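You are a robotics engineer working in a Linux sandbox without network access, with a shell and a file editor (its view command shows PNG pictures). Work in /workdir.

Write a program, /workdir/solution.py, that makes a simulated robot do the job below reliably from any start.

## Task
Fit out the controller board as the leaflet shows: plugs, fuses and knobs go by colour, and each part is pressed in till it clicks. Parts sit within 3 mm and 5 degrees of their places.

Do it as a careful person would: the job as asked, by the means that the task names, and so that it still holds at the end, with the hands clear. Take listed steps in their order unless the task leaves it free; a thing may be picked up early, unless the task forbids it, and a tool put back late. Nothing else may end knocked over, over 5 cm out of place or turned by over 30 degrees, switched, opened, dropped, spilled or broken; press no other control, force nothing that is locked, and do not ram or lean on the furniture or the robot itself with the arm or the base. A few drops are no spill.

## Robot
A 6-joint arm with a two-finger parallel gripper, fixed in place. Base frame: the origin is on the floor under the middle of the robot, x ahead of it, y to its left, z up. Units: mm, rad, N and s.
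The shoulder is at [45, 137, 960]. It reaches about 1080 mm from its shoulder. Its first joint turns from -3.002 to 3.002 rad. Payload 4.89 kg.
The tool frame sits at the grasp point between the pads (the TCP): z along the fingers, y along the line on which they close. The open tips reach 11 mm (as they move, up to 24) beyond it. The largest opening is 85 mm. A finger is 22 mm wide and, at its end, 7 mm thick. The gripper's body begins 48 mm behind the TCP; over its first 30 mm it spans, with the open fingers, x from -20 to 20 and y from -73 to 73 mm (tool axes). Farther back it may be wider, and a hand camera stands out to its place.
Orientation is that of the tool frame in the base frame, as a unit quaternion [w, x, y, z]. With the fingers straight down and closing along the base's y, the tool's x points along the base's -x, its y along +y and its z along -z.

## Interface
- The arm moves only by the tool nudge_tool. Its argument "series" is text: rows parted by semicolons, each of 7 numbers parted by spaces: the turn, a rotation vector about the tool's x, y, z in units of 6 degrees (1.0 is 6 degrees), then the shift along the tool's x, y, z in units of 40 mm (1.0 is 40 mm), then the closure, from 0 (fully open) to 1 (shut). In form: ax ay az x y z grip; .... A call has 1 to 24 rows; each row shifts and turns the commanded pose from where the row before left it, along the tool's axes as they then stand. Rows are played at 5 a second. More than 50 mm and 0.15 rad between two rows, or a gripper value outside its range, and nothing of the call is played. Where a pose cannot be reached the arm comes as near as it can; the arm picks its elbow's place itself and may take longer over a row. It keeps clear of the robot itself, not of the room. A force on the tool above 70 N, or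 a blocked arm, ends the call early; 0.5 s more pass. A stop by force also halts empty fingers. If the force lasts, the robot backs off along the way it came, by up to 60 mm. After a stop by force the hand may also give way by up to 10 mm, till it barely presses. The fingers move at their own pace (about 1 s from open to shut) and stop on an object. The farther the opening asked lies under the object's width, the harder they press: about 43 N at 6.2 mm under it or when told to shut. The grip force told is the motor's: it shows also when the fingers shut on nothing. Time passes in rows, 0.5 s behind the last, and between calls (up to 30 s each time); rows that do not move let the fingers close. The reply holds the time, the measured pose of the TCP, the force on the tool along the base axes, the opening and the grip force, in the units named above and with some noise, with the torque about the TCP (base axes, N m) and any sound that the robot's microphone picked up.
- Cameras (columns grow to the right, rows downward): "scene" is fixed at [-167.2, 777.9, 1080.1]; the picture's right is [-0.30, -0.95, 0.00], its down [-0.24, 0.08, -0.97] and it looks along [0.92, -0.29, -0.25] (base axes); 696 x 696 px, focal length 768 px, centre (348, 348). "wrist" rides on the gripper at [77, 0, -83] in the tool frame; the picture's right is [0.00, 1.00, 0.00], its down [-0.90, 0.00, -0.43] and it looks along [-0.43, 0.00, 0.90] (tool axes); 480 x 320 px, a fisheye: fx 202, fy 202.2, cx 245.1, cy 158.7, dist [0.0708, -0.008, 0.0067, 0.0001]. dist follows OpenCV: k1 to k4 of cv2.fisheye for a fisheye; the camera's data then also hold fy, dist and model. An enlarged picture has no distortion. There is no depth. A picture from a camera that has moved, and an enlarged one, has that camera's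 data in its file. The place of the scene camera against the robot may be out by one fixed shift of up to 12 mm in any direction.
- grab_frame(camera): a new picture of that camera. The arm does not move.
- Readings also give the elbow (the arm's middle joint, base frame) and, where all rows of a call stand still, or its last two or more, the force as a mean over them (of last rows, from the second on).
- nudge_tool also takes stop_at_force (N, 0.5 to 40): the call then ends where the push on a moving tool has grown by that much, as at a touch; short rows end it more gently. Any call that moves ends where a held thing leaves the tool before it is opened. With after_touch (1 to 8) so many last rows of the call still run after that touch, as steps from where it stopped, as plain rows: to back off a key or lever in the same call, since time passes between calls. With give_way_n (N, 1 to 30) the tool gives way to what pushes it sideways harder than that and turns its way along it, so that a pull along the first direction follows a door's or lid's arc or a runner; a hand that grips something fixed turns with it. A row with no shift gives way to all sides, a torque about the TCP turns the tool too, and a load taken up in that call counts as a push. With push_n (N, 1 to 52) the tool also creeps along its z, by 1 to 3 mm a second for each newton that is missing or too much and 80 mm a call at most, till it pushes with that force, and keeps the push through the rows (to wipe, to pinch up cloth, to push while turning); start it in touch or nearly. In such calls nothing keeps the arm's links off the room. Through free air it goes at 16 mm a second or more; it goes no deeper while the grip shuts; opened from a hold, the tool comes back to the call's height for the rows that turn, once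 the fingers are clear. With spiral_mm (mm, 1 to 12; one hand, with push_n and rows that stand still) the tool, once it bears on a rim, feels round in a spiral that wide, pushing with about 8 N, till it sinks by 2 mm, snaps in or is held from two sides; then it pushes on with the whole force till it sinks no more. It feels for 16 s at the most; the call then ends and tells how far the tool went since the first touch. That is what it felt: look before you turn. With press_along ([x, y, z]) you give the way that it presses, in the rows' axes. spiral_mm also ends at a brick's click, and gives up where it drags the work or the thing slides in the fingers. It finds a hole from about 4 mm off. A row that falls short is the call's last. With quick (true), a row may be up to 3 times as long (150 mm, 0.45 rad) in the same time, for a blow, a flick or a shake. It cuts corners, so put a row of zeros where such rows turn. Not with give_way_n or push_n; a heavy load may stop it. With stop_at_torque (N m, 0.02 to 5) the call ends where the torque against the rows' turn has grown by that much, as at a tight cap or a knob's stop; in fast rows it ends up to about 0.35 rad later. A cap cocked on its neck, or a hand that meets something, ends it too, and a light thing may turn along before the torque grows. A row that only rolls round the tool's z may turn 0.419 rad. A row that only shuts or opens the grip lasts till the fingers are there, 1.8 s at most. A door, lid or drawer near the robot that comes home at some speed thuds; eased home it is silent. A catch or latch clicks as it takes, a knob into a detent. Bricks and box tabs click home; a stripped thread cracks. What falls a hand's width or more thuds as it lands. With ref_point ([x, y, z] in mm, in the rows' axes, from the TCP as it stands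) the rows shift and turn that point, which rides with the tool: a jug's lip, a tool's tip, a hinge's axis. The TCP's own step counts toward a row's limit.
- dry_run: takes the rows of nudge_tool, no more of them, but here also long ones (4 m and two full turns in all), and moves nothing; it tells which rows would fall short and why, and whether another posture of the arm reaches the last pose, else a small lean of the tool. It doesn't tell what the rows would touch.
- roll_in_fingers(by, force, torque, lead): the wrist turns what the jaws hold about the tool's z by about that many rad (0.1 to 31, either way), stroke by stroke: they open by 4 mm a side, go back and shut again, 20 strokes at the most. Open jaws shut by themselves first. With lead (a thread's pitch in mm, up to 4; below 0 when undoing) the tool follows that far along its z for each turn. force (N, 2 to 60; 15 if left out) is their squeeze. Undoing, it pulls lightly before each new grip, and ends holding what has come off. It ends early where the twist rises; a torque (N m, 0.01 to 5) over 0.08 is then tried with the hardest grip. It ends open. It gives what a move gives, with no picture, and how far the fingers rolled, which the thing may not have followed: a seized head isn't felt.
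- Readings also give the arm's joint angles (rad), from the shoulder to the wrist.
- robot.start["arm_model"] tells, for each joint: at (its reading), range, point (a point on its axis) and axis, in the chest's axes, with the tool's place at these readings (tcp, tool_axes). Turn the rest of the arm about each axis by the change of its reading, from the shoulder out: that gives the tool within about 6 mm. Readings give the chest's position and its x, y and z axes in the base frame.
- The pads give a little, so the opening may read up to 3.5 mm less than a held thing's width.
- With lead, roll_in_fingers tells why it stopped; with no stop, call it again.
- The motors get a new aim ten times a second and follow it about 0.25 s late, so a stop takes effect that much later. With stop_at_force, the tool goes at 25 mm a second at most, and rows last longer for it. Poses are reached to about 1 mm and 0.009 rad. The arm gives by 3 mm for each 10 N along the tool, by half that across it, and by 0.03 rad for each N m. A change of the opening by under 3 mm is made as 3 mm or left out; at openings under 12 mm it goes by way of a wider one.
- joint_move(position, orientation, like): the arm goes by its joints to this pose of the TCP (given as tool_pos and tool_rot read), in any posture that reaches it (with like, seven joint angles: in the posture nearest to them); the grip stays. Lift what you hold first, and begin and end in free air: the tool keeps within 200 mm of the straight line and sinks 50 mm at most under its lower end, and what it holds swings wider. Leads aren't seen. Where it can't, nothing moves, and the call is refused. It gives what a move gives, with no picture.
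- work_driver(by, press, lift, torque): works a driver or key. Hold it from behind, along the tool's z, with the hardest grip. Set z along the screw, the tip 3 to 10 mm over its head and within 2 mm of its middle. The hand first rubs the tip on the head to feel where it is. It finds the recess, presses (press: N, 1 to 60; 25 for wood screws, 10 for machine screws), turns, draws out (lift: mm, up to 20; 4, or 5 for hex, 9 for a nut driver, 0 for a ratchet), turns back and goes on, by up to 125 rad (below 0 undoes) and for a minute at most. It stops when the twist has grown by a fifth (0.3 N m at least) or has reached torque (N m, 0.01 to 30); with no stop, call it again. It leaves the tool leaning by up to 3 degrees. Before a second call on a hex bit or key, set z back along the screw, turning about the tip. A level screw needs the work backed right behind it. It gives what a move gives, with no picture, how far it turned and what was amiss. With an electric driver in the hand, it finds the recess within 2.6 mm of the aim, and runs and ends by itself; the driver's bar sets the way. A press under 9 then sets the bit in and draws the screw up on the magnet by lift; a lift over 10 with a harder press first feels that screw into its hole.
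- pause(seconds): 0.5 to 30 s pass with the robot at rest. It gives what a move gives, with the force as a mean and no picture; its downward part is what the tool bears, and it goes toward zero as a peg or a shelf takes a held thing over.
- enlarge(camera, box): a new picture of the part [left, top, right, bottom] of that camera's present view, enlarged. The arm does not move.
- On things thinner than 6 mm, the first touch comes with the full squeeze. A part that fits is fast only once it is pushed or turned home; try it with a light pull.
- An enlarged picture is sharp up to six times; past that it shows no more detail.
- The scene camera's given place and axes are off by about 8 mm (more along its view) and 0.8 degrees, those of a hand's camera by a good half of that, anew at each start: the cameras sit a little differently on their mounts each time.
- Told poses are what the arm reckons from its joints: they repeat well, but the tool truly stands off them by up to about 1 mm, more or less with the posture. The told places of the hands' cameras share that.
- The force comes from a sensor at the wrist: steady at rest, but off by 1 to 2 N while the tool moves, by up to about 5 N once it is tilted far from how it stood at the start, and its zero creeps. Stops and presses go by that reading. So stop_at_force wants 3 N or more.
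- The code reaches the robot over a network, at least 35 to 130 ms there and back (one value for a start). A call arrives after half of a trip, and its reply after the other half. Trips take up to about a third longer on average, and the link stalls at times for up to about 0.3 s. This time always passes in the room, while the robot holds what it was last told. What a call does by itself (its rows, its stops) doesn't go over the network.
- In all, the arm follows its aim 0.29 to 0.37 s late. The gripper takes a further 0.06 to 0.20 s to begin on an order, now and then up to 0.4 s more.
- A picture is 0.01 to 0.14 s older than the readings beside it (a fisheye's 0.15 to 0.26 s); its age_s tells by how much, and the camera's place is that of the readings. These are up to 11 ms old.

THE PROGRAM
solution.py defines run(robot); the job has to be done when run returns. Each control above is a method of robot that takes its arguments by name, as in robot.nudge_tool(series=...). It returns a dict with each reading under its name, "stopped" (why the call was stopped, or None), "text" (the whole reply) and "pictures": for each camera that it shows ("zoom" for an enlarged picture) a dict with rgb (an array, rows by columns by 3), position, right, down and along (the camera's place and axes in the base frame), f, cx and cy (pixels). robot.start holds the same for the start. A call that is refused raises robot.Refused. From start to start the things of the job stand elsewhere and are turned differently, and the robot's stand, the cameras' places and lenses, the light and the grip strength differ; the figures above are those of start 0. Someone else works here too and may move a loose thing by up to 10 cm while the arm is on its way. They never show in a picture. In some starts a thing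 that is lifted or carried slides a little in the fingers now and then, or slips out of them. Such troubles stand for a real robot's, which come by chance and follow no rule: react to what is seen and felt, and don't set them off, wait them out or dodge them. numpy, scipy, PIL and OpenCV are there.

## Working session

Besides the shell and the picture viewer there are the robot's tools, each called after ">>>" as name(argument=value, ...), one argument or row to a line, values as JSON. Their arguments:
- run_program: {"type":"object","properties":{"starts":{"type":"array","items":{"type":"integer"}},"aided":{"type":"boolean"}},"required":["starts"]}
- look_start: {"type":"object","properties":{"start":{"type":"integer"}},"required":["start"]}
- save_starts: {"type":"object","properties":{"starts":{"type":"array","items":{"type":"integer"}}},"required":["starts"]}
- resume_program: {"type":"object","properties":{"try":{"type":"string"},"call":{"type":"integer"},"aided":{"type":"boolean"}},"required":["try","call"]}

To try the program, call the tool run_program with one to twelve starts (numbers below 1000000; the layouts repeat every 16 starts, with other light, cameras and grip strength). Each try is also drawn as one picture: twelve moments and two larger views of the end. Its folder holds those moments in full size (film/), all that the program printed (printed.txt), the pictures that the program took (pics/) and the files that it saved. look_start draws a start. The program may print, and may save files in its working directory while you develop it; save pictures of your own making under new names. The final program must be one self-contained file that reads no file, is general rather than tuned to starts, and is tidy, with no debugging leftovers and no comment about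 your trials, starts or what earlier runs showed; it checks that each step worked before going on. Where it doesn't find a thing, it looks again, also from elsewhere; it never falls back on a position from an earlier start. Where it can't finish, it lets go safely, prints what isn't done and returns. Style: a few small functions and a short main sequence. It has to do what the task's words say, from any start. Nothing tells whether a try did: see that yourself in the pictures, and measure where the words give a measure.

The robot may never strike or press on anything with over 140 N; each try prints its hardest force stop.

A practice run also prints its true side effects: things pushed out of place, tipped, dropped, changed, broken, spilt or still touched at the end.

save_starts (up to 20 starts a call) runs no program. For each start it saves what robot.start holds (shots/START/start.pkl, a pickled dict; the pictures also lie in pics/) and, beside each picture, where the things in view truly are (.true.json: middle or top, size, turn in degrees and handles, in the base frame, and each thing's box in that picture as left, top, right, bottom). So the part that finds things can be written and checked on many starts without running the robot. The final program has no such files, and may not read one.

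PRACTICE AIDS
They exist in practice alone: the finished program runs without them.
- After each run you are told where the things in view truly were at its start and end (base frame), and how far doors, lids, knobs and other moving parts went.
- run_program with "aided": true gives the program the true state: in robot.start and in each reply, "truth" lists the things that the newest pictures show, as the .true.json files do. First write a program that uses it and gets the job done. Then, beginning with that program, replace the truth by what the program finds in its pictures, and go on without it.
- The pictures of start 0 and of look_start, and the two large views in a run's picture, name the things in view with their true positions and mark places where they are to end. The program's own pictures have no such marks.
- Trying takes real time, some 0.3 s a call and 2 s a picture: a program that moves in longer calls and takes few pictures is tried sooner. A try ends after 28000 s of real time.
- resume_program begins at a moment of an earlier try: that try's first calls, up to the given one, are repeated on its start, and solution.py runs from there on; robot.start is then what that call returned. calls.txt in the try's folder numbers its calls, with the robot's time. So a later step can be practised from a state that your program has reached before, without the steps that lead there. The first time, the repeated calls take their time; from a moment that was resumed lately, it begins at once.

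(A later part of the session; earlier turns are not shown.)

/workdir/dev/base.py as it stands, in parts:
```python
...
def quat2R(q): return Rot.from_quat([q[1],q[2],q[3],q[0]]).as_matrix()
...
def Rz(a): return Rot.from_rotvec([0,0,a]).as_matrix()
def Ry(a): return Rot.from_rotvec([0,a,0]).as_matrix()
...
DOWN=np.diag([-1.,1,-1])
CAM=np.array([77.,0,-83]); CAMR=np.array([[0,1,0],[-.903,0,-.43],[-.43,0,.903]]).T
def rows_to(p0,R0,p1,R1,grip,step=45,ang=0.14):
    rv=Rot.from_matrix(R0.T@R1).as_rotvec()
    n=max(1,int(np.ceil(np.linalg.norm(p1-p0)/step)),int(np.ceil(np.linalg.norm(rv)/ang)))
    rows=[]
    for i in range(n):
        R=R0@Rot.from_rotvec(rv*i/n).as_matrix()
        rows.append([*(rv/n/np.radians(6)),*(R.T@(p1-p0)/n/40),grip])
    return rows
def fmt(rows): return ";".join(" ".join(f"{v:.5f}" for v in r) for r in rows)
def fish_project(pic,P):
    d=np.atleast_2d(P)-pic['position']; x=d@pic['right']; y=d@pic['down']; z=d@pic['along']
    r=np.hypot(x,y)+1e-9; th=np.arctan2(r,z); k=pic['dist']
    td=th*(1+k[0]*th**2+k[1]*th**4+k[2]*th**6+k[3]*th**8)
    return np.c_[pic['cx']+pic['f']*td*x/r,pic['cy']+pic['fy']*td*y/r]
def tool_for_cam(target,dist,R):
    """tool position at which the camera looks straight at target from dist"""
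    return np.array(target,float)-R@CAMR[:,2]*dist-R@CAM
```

View /tmp/m.png

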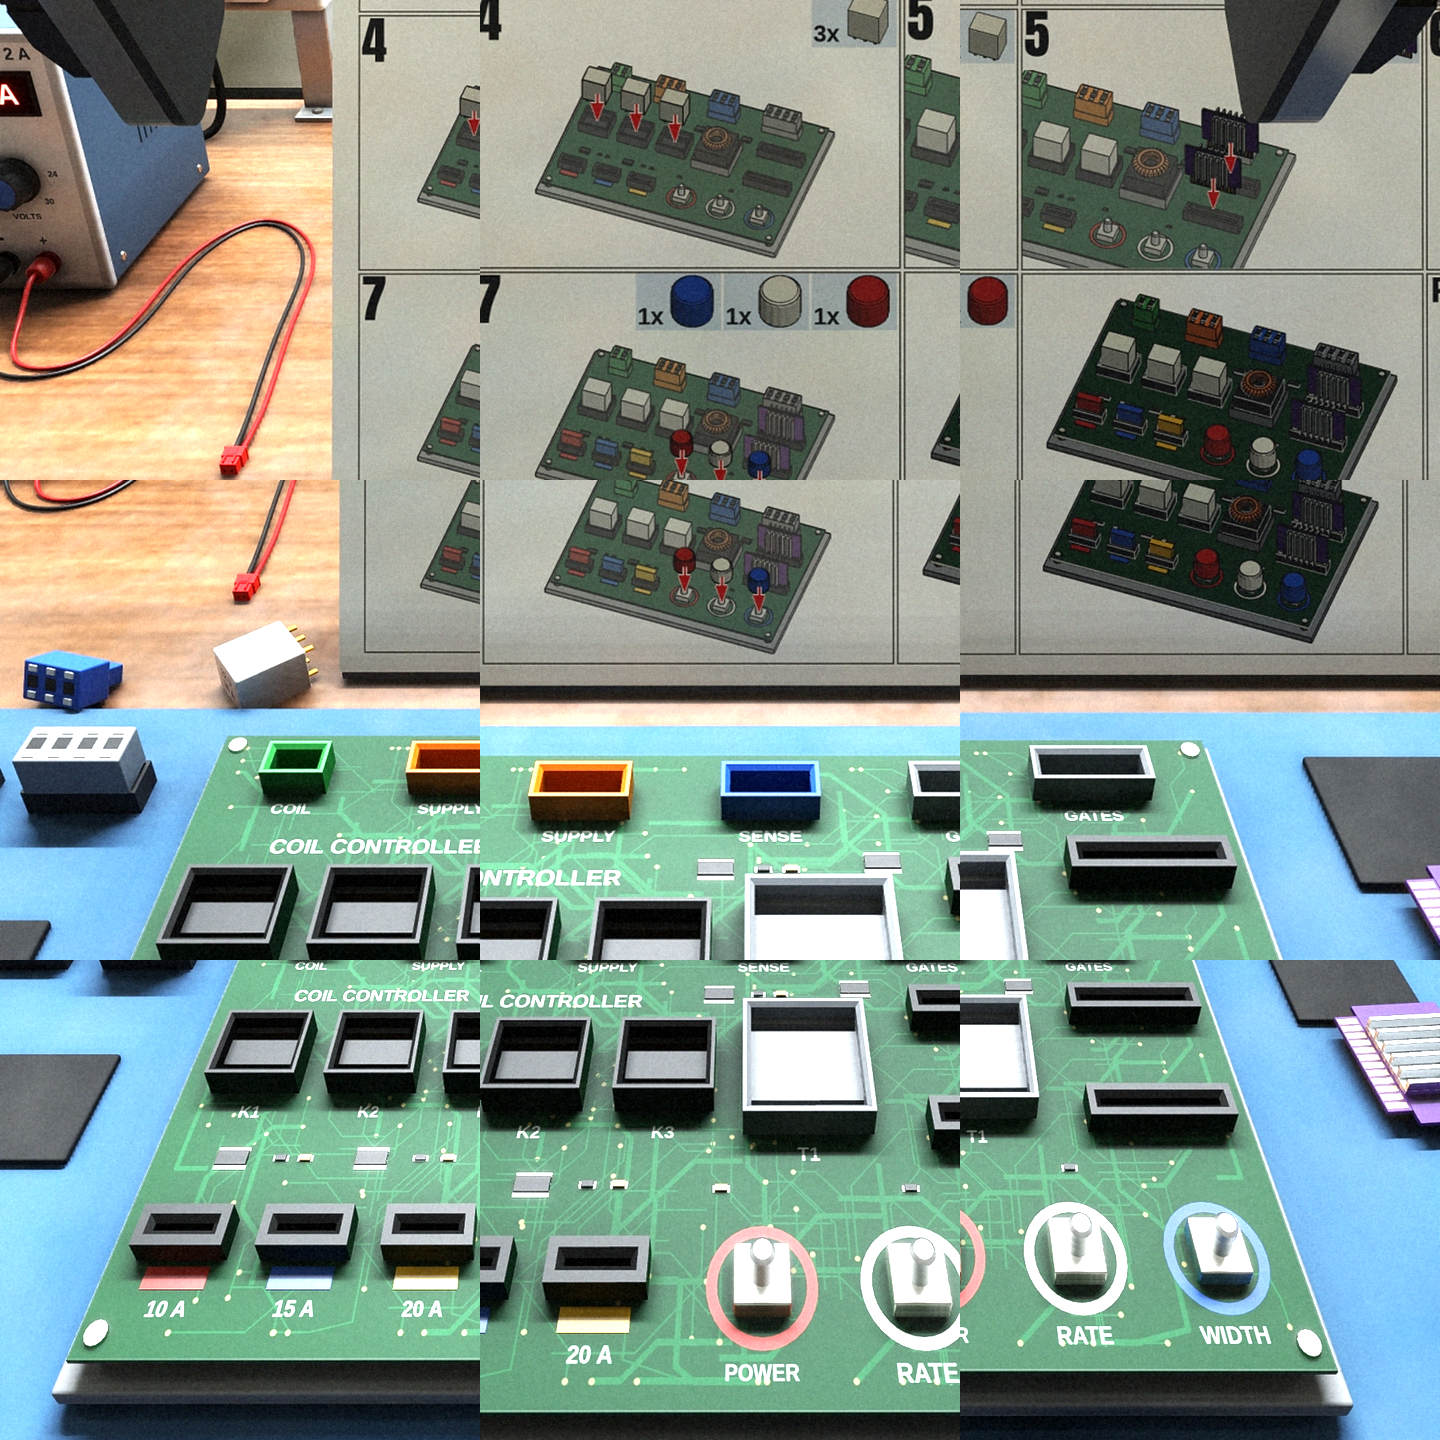

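View /tmp/m2.png

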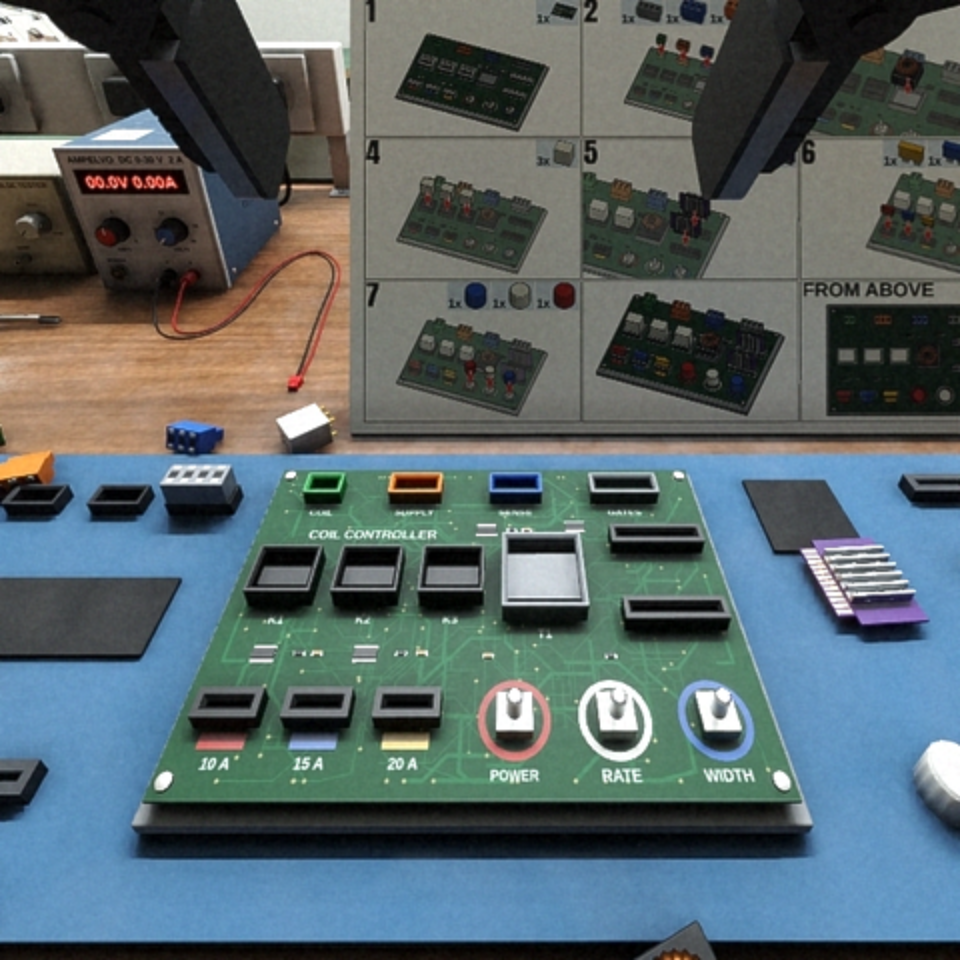

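```bash
cd /workdir; cat >> dev/base.py <<'EOF'
import pickle, json
class Arm:
    def __init__(s,robot):
        s.robot=robot; s.r=robot.start; s.grip=0; s.lens=robot.start['pictures']['wrist']; s.shots=[]
    @property
    def p(s): return np.array(s.r['tool_pos'],float)
    @property
    def R(s): return quat2R(s.r['tool_rot'])
    def go(s,p,R,settle=2,step=45,ang=0.14,**kw):
        rows=rows_to(s.p,s.R,np.array(p,float),R,s.grip,step,ang)+[[0]*6+[s.grip]]*settle
        for i in range(0,len(rows),24):
            s.r=s.robot.nudge_tool(series=fmt(rows[i:i+24]),**kw)
            if s.r['stopped']: print('stopped',s.r['stopped']); break
        return s.r
    def zoom(s,P,half=40,tag=None):
        c=dict(s.lens); C=s.R@CAMR
        c.update(position=s.p+s.R@CAM,right=C[:,0],down=C[:,1],along=C[:,2])
        u,v=fish_project(c,np.array(P,float))[0]
        pic=s.robot.enlarge(camera='wrist',box=[int(u-half),int(v-half),int(u+half),int(v+half)])['pictures']['zoom']
        pic=dict(pic,tag=tag,tool_p=s.p,tool_R=s.R,joints=s.r['joint angles'])
        s.shots.append(pic); return pic
    def frame(s,tag=None,camera='wrist'):
        pic=s.robot.grab_frame(camera=camera)['pictures'][camera]
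        pic=dict(pic,tag=tag,tool_p=s.p,tool_R=s.R,joints=s.r['joint angles'])
        s.shots.append(pic); return pic
    def dump(s,name='shots.pkl'): pickle.dump(s.shots,open(name,'wb'))
EOF
cat > solution.py <<'EOF'
import sys, os, time
sys.path.insert(0,'/workdir/dev')
from base import *
def run(robot):
    a=Arm(robot)
    B=Rz(np.radians(-45)); O=np.array([699,520,778.])
    def tool(yaw,tilt=0): return Rz(np.radians(45+yaw))@Ry(np.radians(-tilt))@DOWN
    a.go([660,480,960],tool(0))
    for yaw in (0,90,-90,-140):
        for v in (-40,30):
            for u in (-60,0,60):
                P=O+B@[u,v,0]
                a.go(P+[0,0,95],tool(yaw)); a.zoom(P,55,('board',yaw,u,v))
                print(a.r['joint angles'])
    for tilt in (-20,25):
        for v in (-40,40):
            for u in (-60,0,60):
                P=O+B@[u,v,0]; R=tool(0,tilt)
                a.go(tool_for_cam(P,195,R),R); a.zoom(P,55,('boardtilt',tilt,u,v))
    things=json.load(open('/workdir/shots/0/pics/000_scene.true.json'))['things']
    for i,t in enumerate(things):
        P=np.array(t['centre'])
        a.go([*a.p[:2],860],a.R)
        for yaw,tilt in ((-110,0),(0,0),(0,25),(110,0)) if i%2 else ((110,0),(0,0),(0,25),(-110,0)):
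            R=tool(yaw,tilt)
            a.go(tool_for_cam(P,180,R),R); a.zoom(P,40,(t['name'],i,yaw,tilt))
    a.go([660,480,900],tool(0))
    for u in (-280,-200,-130,130,200,280):
        for v in (-50,50):
            P=O+B@[u,v,-20]
            for yaw in (0,80):
                a.go(P+[0,0,110],tool(yaw)); a.zoom(P,60,('mat',yaw,u,v))
    a.dump()
EOF
```

```text
(no output)
```

>>> run_program(
  starts=[0],
)

```text
start 0: the program ran to its end; ended at 376 s after 267 calls; force stops 0; side effects: none; picture: runs/006_start0/film.png
truly, at the start (base frame, mm): green terminal plug middle [547.0, 813.0, 758.0], turned 94.0 degrees; orange terminal plug middle [562.0, 752.0, 763.0], turned -30.0 degrees; blue terminal plug middle [641.0, 721.0, 758.0], turned -62.0 degrees; grey terminal plug middle [625.0, 665.0, 768.0], turned -45.0 degrees; white relay middle [457.0, 608.0, 764.0], turned 94.0 degrees; white relay middle [505.0, 645.0, 764.0], turned 175.0 degrees; white relay middle [692.0, 678.0, 758.0], turned -96.0 degrees; red fuse middle [479.0, 566.0, 753.0], turned -141.0 degrees; blue fuse middle [505.0, 559.0, 759.0], turned 27.0 degrees; yellow fuse middle [360.0, 672.0, 753.0], turned 120.0 degrees; plug-in transformer middle [642.0, 392.0, 765.0], turned 66.0 degrees; purple driver card middle [817.0, 404.0, 763.0], turned 48.0 degrees; purple driver card middle [886.0, 277.0, 763.0], turned 94.0 degrees; red knob middle [846.0, 247.0, 764.0], turned -31.0 degrees; white knob middle [757.0, 355.0, 764.0], turned -45.0 degrees; blue knob middle [794.0, 242.0, 758.0], turned 23.0 degrees
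truly, at the end (base frame, mm): green terminal plug middle [547.0, 813.0, 758.0], turned 94.0 degrees; orange terminal plug middle [562.0, 752.0, 763.0], turned -30.0 degrees; blue terminal plug middle [641.0, 721.0, 758.0], turned -62.0 degrees; grey terminal plug middle [625.0, 665.0, 768.0], turned -45.0 degrees; white relay middle [457.0, 608.0, 764.0], turned 94.0 degrees; white relay middle [505.0, 645.0, 764.0], turned 175.0 degrees; white relay middle [692.0, 678.0, 758.0], turned -96.0 degrees; red fuse middle [479.0, 566.0, 753.0], turned -141.0 degrees; blue fuse middle [505.0, 559.0, 759.0], turned 27.0 degrees; yellow fuse middle [360.0, 672.0, 753.0], turned 120.0 degrees; plug-in transformer middle [642.0, 392.0, 765.0], turned 66.0 degrees; purple driver card middle [817.0, 404.0, 763.0], turned 48.0 degrees; purple driver card middle [886.0, 277.0, 763.0], turned 94.0 degrees; red knob middle [846.0, 247.0, 764.0], turned -31.0 degrees; white knob middle [757.0, 355.0, 764.0], turned -45.0 degrees; blue knob middle [794.0, 242.0, 758.0], turned 23.0 degrees
[0.581, 0.794, 0.0, 1.148, 1.944, 1.569, -0.202]
[0.504, 0.805, 0.0, 1.129, 1.934, 1.569, -0.279]
[0.433, 0.826, 0.0, 1.093, 1.918, 1.569, -0.353]
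[0.6, 0.995, 0.0, 0.771, 1.759, 1.574, -0.185]
[0.529, 1.005, 0.0, 0.752, 1.758, 1.569, -0.257]
[0.461, 1.023, 0.0, 0.721, 1.747, 1.573, -0.325]
[0.583, 0.798, 0.0, 1.141, 1.934, 1.573, -1.77]
[0.504, 0.803, 0.0, 1.134, 1.939, 1.566, -1.855]
[0.433, 0.827, 0.0, 1.089, 1.915, 1.574, -1.92]
[0.599, 0.984, 0.0, 0.791, 1.778, 1.569, -1.754]
[0.529, 1.002, 0.0, 0.763, 1.766, 1.569, -1.833]
[0.463, 1.031, 0.0, 0.7, 1.73, 1.576, -1.888]
[0.579, 0.794, 0.0, 1.147, 1.941, 1.564, 1.365]
[0.506, 0.801, 0.0, 1.14, 1.946, 1.571, 1.292]
[0.433, 0.829, 0.0, 1.082, 1.906, 1.573, 1.216]
[0.6, 0.988, 0.0, 0.785, 1.777, 1.574, 1.384]
[0.527, 1.002, 0.0, 0.759, 1.761, 1.569, 1.311]
[0.463, 1.03, 0.0, 0.702, 1.731, 1.569, 1.246]
[0.583, 0.796, 0.0, 1.147, 1.943, 1.571, 2.246]
[0.508, 0.806, 0.0, 1.131, 1.937, 1.573, 2.161]
[0.433, 0.826, 0.0, 1.089, 1.916, 1.573, 2.094]
[0.599, 0.988, 0.0, 0.785, 1.773, 1.573, 2.262]
[0.529, 1.005, 0.0, 0.754, 1.761, 1.573, 2.183]
[0.463, 1.03, 0.0, 0.703, 1.735, 1.573, 2.115]
```

```bash
cd /workdir; ls runs; ls runs/006*; head -30 runs/006*/printed.txt
```

```text
002_start1
003_start0
004_start0
005_start0
006_start0
calls.txt
film
film.png
pics
printed.txt
shots.pkl
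solution.py
[0.581, 0.794, 0.0, 1.148, 1.944, 1.569, -0.202]
[0.504, 0.805, 0.0, 1.129, 1.934, 1.569, -0.279]
[0.433, 0.826, 0.0, 1.093, 1.918, 1.569, -0.353]
[0.6, 0.995, 0.0, 0.771, 1.759, 1.574, -0.185]
[0.529, 1.005, 0.0, 0.752, 1.758, 1.569, -0.257]
[0.461, 1.023, 0.0, 0.721, 1.747, 1.573, -0.325]
[0.583, 0.798, 0.0, 1.141, 1.934, 1.573, -1.77]
[0.504, 0.803, 0.0, 1.134, 1.939, 1.566, -1.855]
[0.433, 0.827, 0.0, 1.089, 1.915, 1.574, -1.92]
[0.599, 0.984, 0.0, 0.791, 1.778, 1.569, -1.754]
[0.529, 1.002, 0.0, 0.763, 1.766, 1.569, -1.833]
[0.463, 1.031, 0.0, 0.7, 1.73, 1.576, -1.888]
[0.579, 0.794, 0.0, 1.147, 1.941, 1.564, 1.365]
[0.506, 0.801, 0.0, 1.14, 1.946, 1.571, 1.292]
[0.433, 0.829, 0.0, 1.082, 1.906, 1.573, 1.216]
[0.6, 0.988, 0.0, 0.785, 1.777, 1.574, 1.384]
[0.527, 1.002, 0.0, 0.759, 1.761, 1.569, 1.311]
[0.463, 1.03, 0.0, 0.702, 1.731, 1.569, 1.246]
[0.583, 0.796, 0.0, 1.147, 1.943, 1.571, 2.246]
[0.508, 0.806, 0.0, 1.131, 1.937, 1.573, 2.161]
[0.433, 0.826, 0.0, 1.089, 1.916, 1.573, 2.094]
[0.599, 0.988, 0.0, 0.785, 1.773, 1.573, 2.262]
[0.529, 1.005, 0.0, 0.754, 1.761, 1.573, 2.183]
[0.463, 1.03, 0.0, 0.703, 1.735, 1.573, 2.115]
```

```bash
cd /workdir; ls -l --time-style=full-iso runs/006*/pics | awk '{print $7,$9}' | grep png | sed -n '1,4p;30,34p;126,132p'; ls -l --time-style=full-iso runs/006*; cat > dev/show.py <<'EOF'
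import cv2,numpy as np
def mont(ims,cols,out='/tmp/m.png',labels=None,scale=1):
    if scale!=1: ims=[cv2.resize(i,None,fx=scale,fy=scale,interpolation=cv2.INTER_AREA if scale<1 else cv2.INTER_CUBIC) for i in ims]
    h=max(i.shape[0] for i in ims); w=max(i.shape[1] for i in ims)
    rows=-(-len(ims)//cols); M=np.zeros((rows*h,cols*w,3),np.uint8)
    for k,i in enumerate(ims):
        y,x=k//cols*h,k%cols*w
        M[y:y+i.shape[0],x:x+i.shape[1]]=i if i.ndim==3 else i[...,None]
        if labels: cv2.putText(M,str(labels[k]),(x+3,y+12),0,0.42,(255,255,0),1)
    cv2.imwrite(out,M[...,::-1])
EOF
cd dev; python3 - <<'EOF'
import pickle
from show import *
S=pickle.load(open('../runs/006_start0/shots.pkl','rb'))
P=S[36:100]
def crop(i,h=140): return i['rgb'][240-h:240+h,240-h:240+h]
sel=P[:24]; mont([crop(i) for i in sel],6 if 0 else 4,'/tmp/m.png',[i['tag'] for i in sel])
sel=P[28:32]+P[36:52]+P[56:60]; mont([crop(i,170) for i in sel],4,'/tmp/m2.png',[i['tag'] for i in sel])
EOF
```

```text
00:00:00.000000000 000_scene.png
00:00:00.000000000 000_wrist.png
00:00:00.000000000 003_zoom.png
00:00:00.000000000 006_zoom.png
00:00:00.000000000 067_zoom.png
00:00:00.000000000 070_zoom.png
00:00:00.000000000 072_zoom.png
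00:00:00.000000000 074_zoom.png
00:00:00.000000000 077_zoom.png
00:00:00.000000000 305_zoom.png
total 84928
-rw-r--r-- 1 agent agent     5564 1970-01-01 00:00:00.000000000 +0000 calls.txt
drwxr-xr-x 2 agent agent     4096 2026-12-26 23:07:19.815509126 +0000 film
-rw-r--r-- 1 agent agent  1146421 1970-01-01 00:00:00.000000000 +0000 film.png
drwxr-xr-x 2 agent agent    12288 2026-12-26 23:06:57.405380974 +0000 pics
-rw-r--r-- 1 agent agent     1152 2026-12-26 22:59:33.363489452 +0000 printed.txt
-rw-r--r-- 1 agent agent 85784653 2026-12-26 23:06:57.535508187 +0000 shots.pkl
-rw-r--r-- 1 agent agent     1369 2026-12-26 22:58:12.628887125 +0000 solution.py
```

View /tmp/m.png

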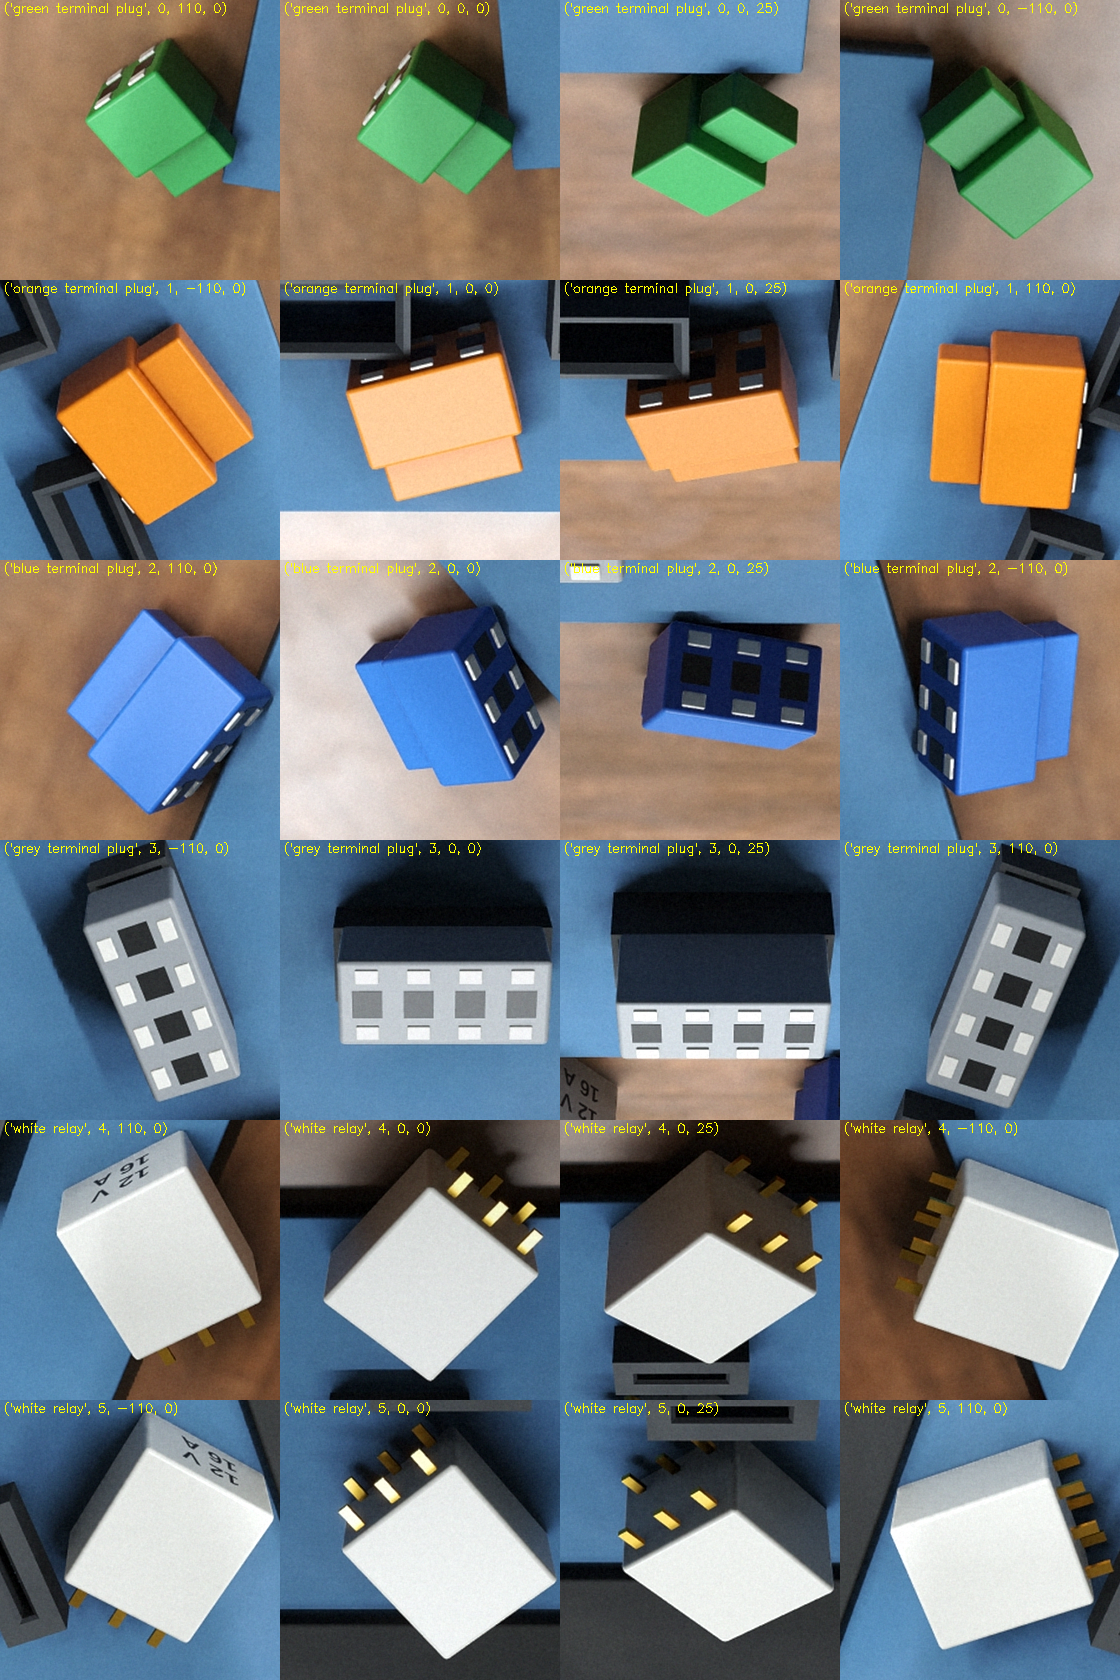

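View /tmp/m2.png

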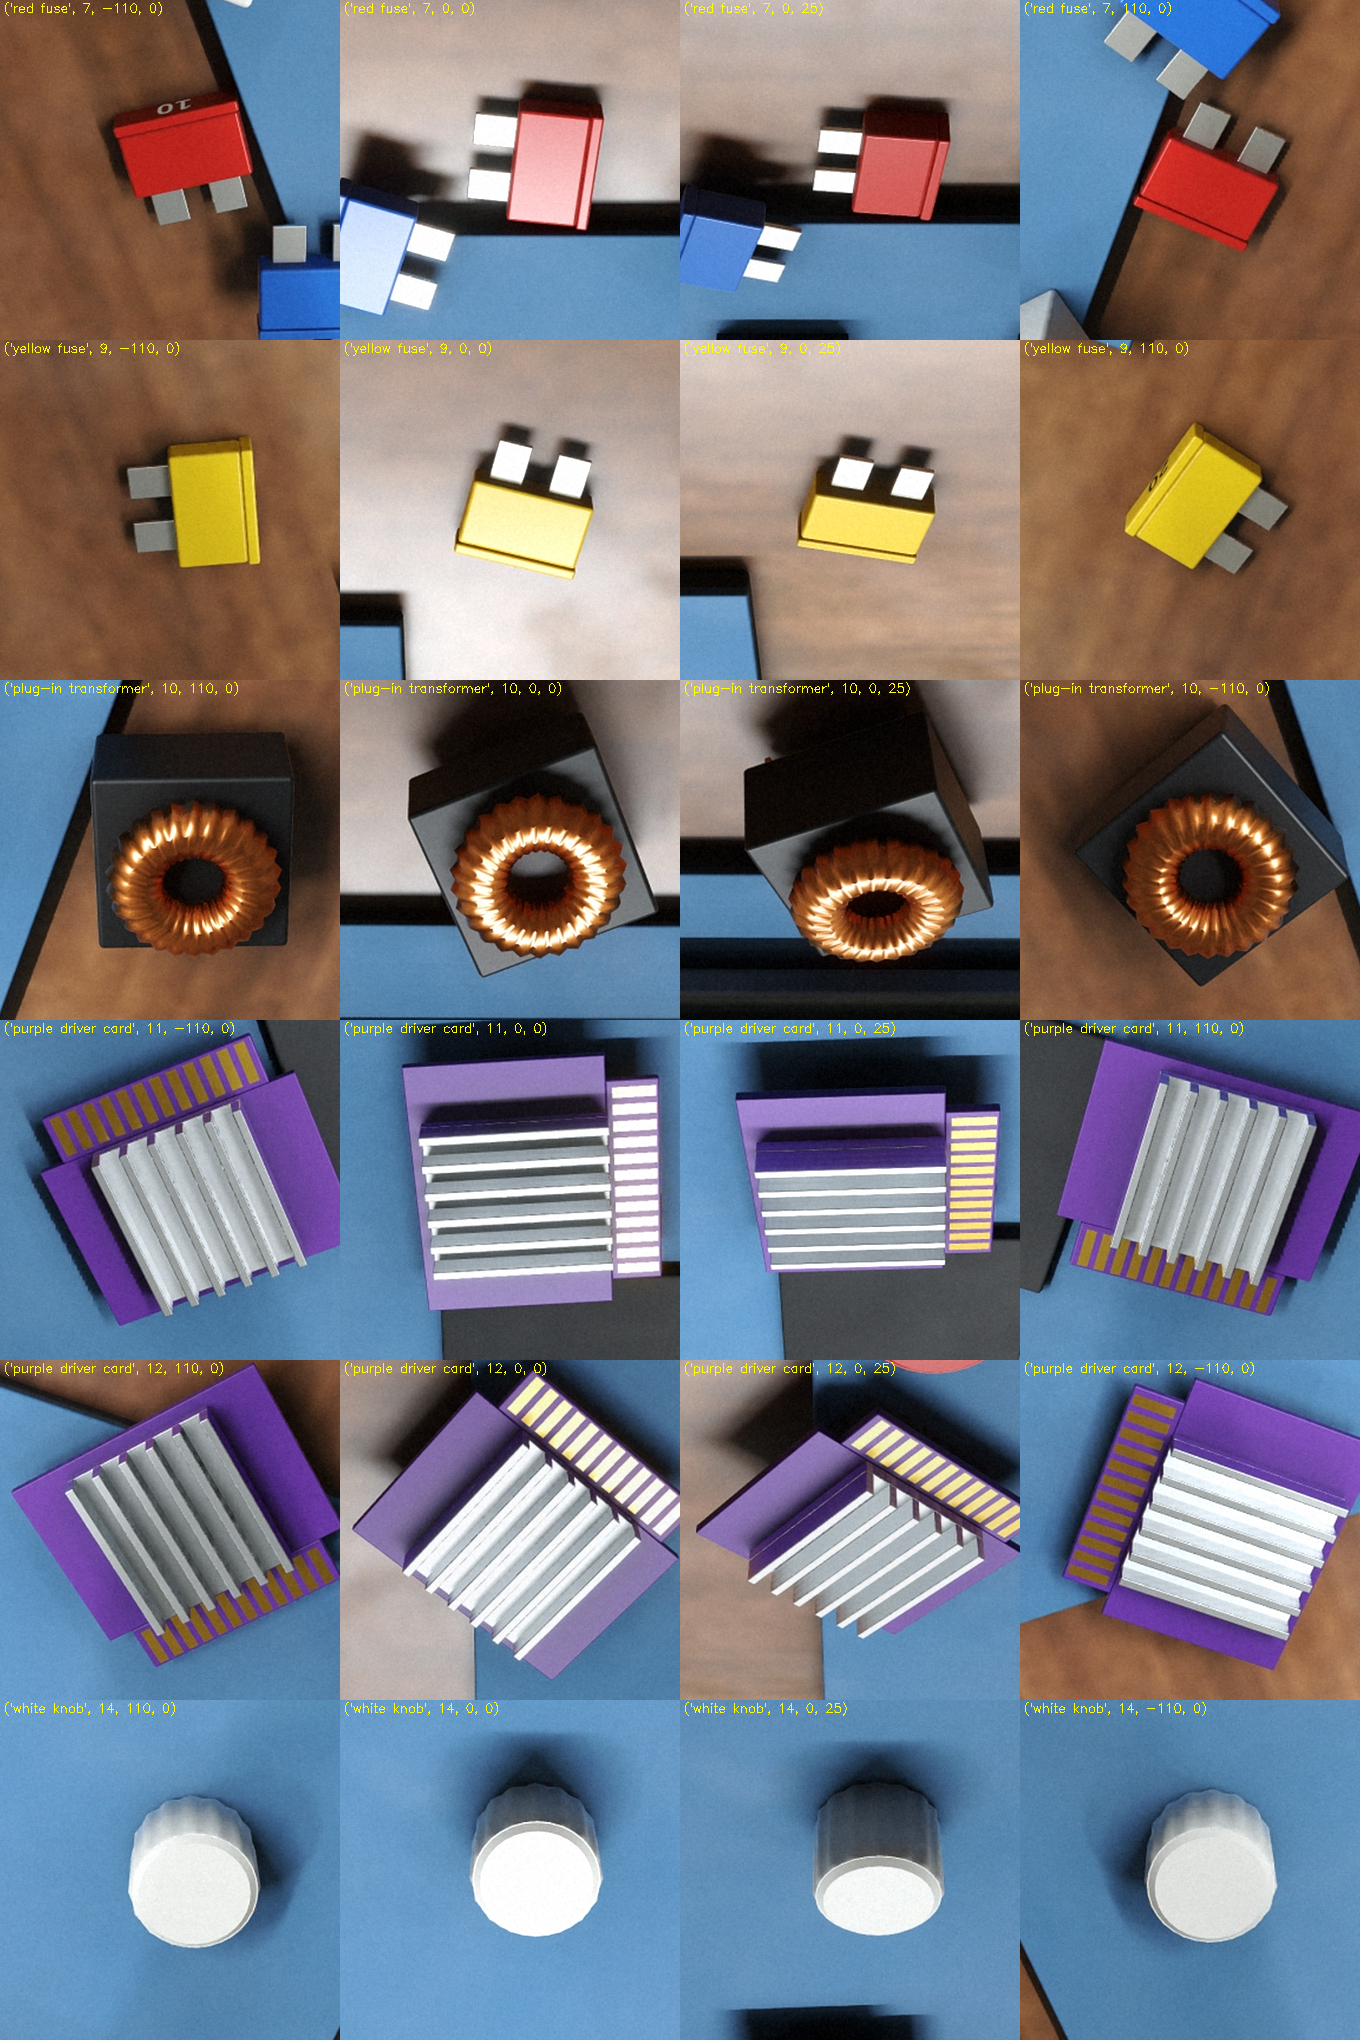

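```bash
cd /workdir/dev; cat > ba.py <<'EOF'
import pickle,cv2,numpy as np,itertools
from scipy.optimize import least_squares
from base import *
S=pickle.load(open('../runs/006_start0/shots.pkl','rb'))
V=S[:36]
def camR(p): return np.c_[p['right'],p['down'],p['along']]
sift=cv2.SIFT_create(1500)
F=[sift.detectAndCompute(cv2.cvtColor(p['rgb'],cv2.COLOR_RGB2GRAY),None) for p in V]
def rays(p,uv,x):
    R=camR(p); o=p['position']+R@x[:3]; R=R@Rot.from_rotvec(x[3:6]).as_matrix()
    f=p['f']*(1+x[6])
    d=np.c_[(uv[:,0]+0.5-p['cx'])/f,(uv[:,1]+0.5-p['cy'])/f,np.ones(len(uv))]@R.T
    return o,d
def hit(p,uv,x,z):
    o,d=rays(p,uv,x); return o+d*((z-o[2])/d[:,2])[:,None]
bf=cv2.BFMatcher(); M=[]
for i,j in itertools.combinations(range(len(V)),2):
    m=[a for a,b in bf.knnMatch(F[i][1],F[j][1],k=2) if a.distance<0.75*b.distance]
    if len(m)<12: continue
    a=np.array([F[i][0][k.queryIdx].pt for k in m]); b=np.array([F[j][0][k.trainIdx].pt for k in m])
    H,inl=cv2.findHomography(a,b,cv2.RANSAC,1.0)
    if H is None or inl.sum()<12: continue
    inl=inl[:,0]>0
    e=np.linalg.norm(hit(V[i],a[inl],np.zeros(7),775)-hit(V[j],b[inl],np.zeros(7),775),axis=1)
    if np.median(e)<20: M.append((i,j,a[inl],b[inl]))
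print(len(M),sum(len(m[2]) for m in M))
def res(x): return np.concatenate([(hit(V[i],a,x,x[7])-hit(V[j],b,x,x[7]))[:,:2].ravel() for i,j,a,b in M])
r=least_squares(res,np.r_[np.zeros(7),775],loss='soft_l1',f_scale=0.2,x_scale=[1,1,1,.01,.01,.01,.01,1])
print(r.x.round(4),np.median(abs(r.fun)),np.percentile(abs(r.fun),90))
def res2(x): return res(np.r_[x[:6],0,x[6]])
r2=least_squares(res2,np.r_[np.zeros(6),775],loss='soft_l1',f_scale=0.2,x_scale=[1,1,1,.01,.01,.01,1])
print(r2.x.round(4),np.median(abs(r2.fun)),np.percentile(abs(r2.fun),90))
np.save('he0.npy',r2.x)
for p in V[::5]:
    R=p['tool_R']; print((R.T@(p['position']-p['tool_p'])).round(2),Rot.from_matrix(R.T@camR(p)).as_rotvec().round(4),p['f'],p['cx'],p['cy'])
EOF
python3 ba.py
```

```text
337 20395
[-2.778500e+00  1.287100e+00 -5.484700e+00  3.500000e-03 -4.000000e-04
 -3.300000e-03  3.200000e-03  7.720412e+02] 0.12124393624037566 0.3244841121081663
[-2.768600e+00  1.365300e+00 -4.868700e+00  3.800000e-03 -5.000000e-04
 -3.300000e-03  7.720628e+02] 0.12114167765412276 0.3231921652666926
[ 76.8   -0.44 -83.46] [-0.3473 -0.3496  1.5444] 841.1 244.8 274.6
[ 76.96  -0.31 -83.37] [-0.3482 -0.3486  1.5438] 841.1 240.4 274.4
[ 77.09   0.14 -83.62] [-0.3479 -0.348   1.5442] 841.1 240.4 274.4
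[ 76.41  -0.18 -83.23] [-0.3492 -0.3509  1.5433] 841.1 244.8 274.6
[ 76.42   0.3  -83.5 ] [-0.3493 -0.3496  1.5442] 841.1 244.8 279.2
[ 76.95  -0.62 -82.87] [-0.3497 -0.3487  1.5433] 846.4 240.4 238.6
[ 76.71  -0.48 -83.49] [-0.347  -0.3501  1.5443] 846.4 244.9 243.1
[ 76.68  -0.26 -83.41] [-0.3464 -0.3506  1.5442] 846.4 249.4 242.8
```

```bash
cd /workdir/dev; cat > cam.py <<'EOF'
import pickle,cv2,numpy as np
from base import *
def camR(p): return np.c_[p['right'],p['down'],p['along']]
def corrected(p,x):
    R=camR(p); return p['position']+R@x[:3], R@Rot.from_rotvec(x[3:6]).as_matrix()
def proj(p,x,P):
    o,R=corrected(p,x); c=(P-o)@R
    return np.stack([p['cx']+p['f']*c[...,0]/c[...,2]-.5,p['cy']+p['f']*c[...,1]/c[...,2]-.5],-1)
def ortho(V,x,O,B,ur,vr,z,s):
    u,v=np.meshgrid(np.arange(ur[0],ur[1],1/s),np.arange(vr[1],vr[0],-1/s))
    P=O+np.stack([u,v,u*0+z],-1)@B.T
    L=[]
    for p in V:
        uv=proj(p,x,P).astype(np.float32)
        im=cv2.remap(p['rgb'].astype(np.float32),uv[...,0],uv[...,1],cv2.INTER_LINEAR,borderValue=(np.nan,)*3)
        L.append(im)
    import warnings; warnings.simplefilter('ignore')
    return np.nan_to_num(np.nanmedian(L,0)).astype(np.uint8)
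def grid(im,ur,vr,s,step=10):
    im=im.copy()
    for u in range(int(np.ceil(ur[0]/step))*step,int(ur[1]),step):
        X=int(round((u-ur[0])*s)); cv2.putText(im,str(u),(X+2,12),0,.4,(255,255,0)); 
        for v in range(int(np.ceil(vr[0]/step))*step,int(vr[1]),step):
            Y=int(round((vr[1]-v)*s)); cv2.drawMarker(im,(X,Y),(255,0,255),0,5)
    for v in range(int(np.ceil(vr[0]/step))*step,int(vr[1]),step):
        cv2.putText(im,str(v),(2,int((vr[1]-v)*s)),0,.4,(255,255,0))
    return im
EOF
python3 - <<'EOF'
from cam import *
from show import *
S=pickle.load(open('../runs/006_start0/shots.pkl','rb')); x=np.load('he0.npy')
B=Rz(np.radians(-45)); O=np.array([699,520,0.])
ur,vr=(-120,120),(-90,80)
mont([grid(ortho(S[:24],x,O,B,ur,vr,772.06,7),ur,vr,7)],1)
ur,vr=(-340,340),(-130,120)
mont([grid(ortho(S[:24]+S[100:],x,O,B,ur,vr,756,2.8),ur,vr,2.8,20)],1,'/tmp/m2.png')
EOF
```

```text
bash:  1208 Killed                     python3 - <<'EOF'
from cam import *
from show import *
S=pickle.load(open('../runs/006_start0/shots.pkl','rb')); x=np.load('he0.npy')
B=Rz(np.radians(-45)); O=np.array([699,520,0.])
ur,vr=(-120,120),(-90,80)
mont([grid(ortho(S[:24],x,O,B,ur,vr,772.06,7),ur,vr,7)],1)
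ur,vr=(-340,340),(-130,120)
mont([grid(ortho(S[:24]+S[100:],x,O,B,ur,vr,756,2.8),ur,vr,2.8,20)],1,'/tmp/m2.png')
EOF
```

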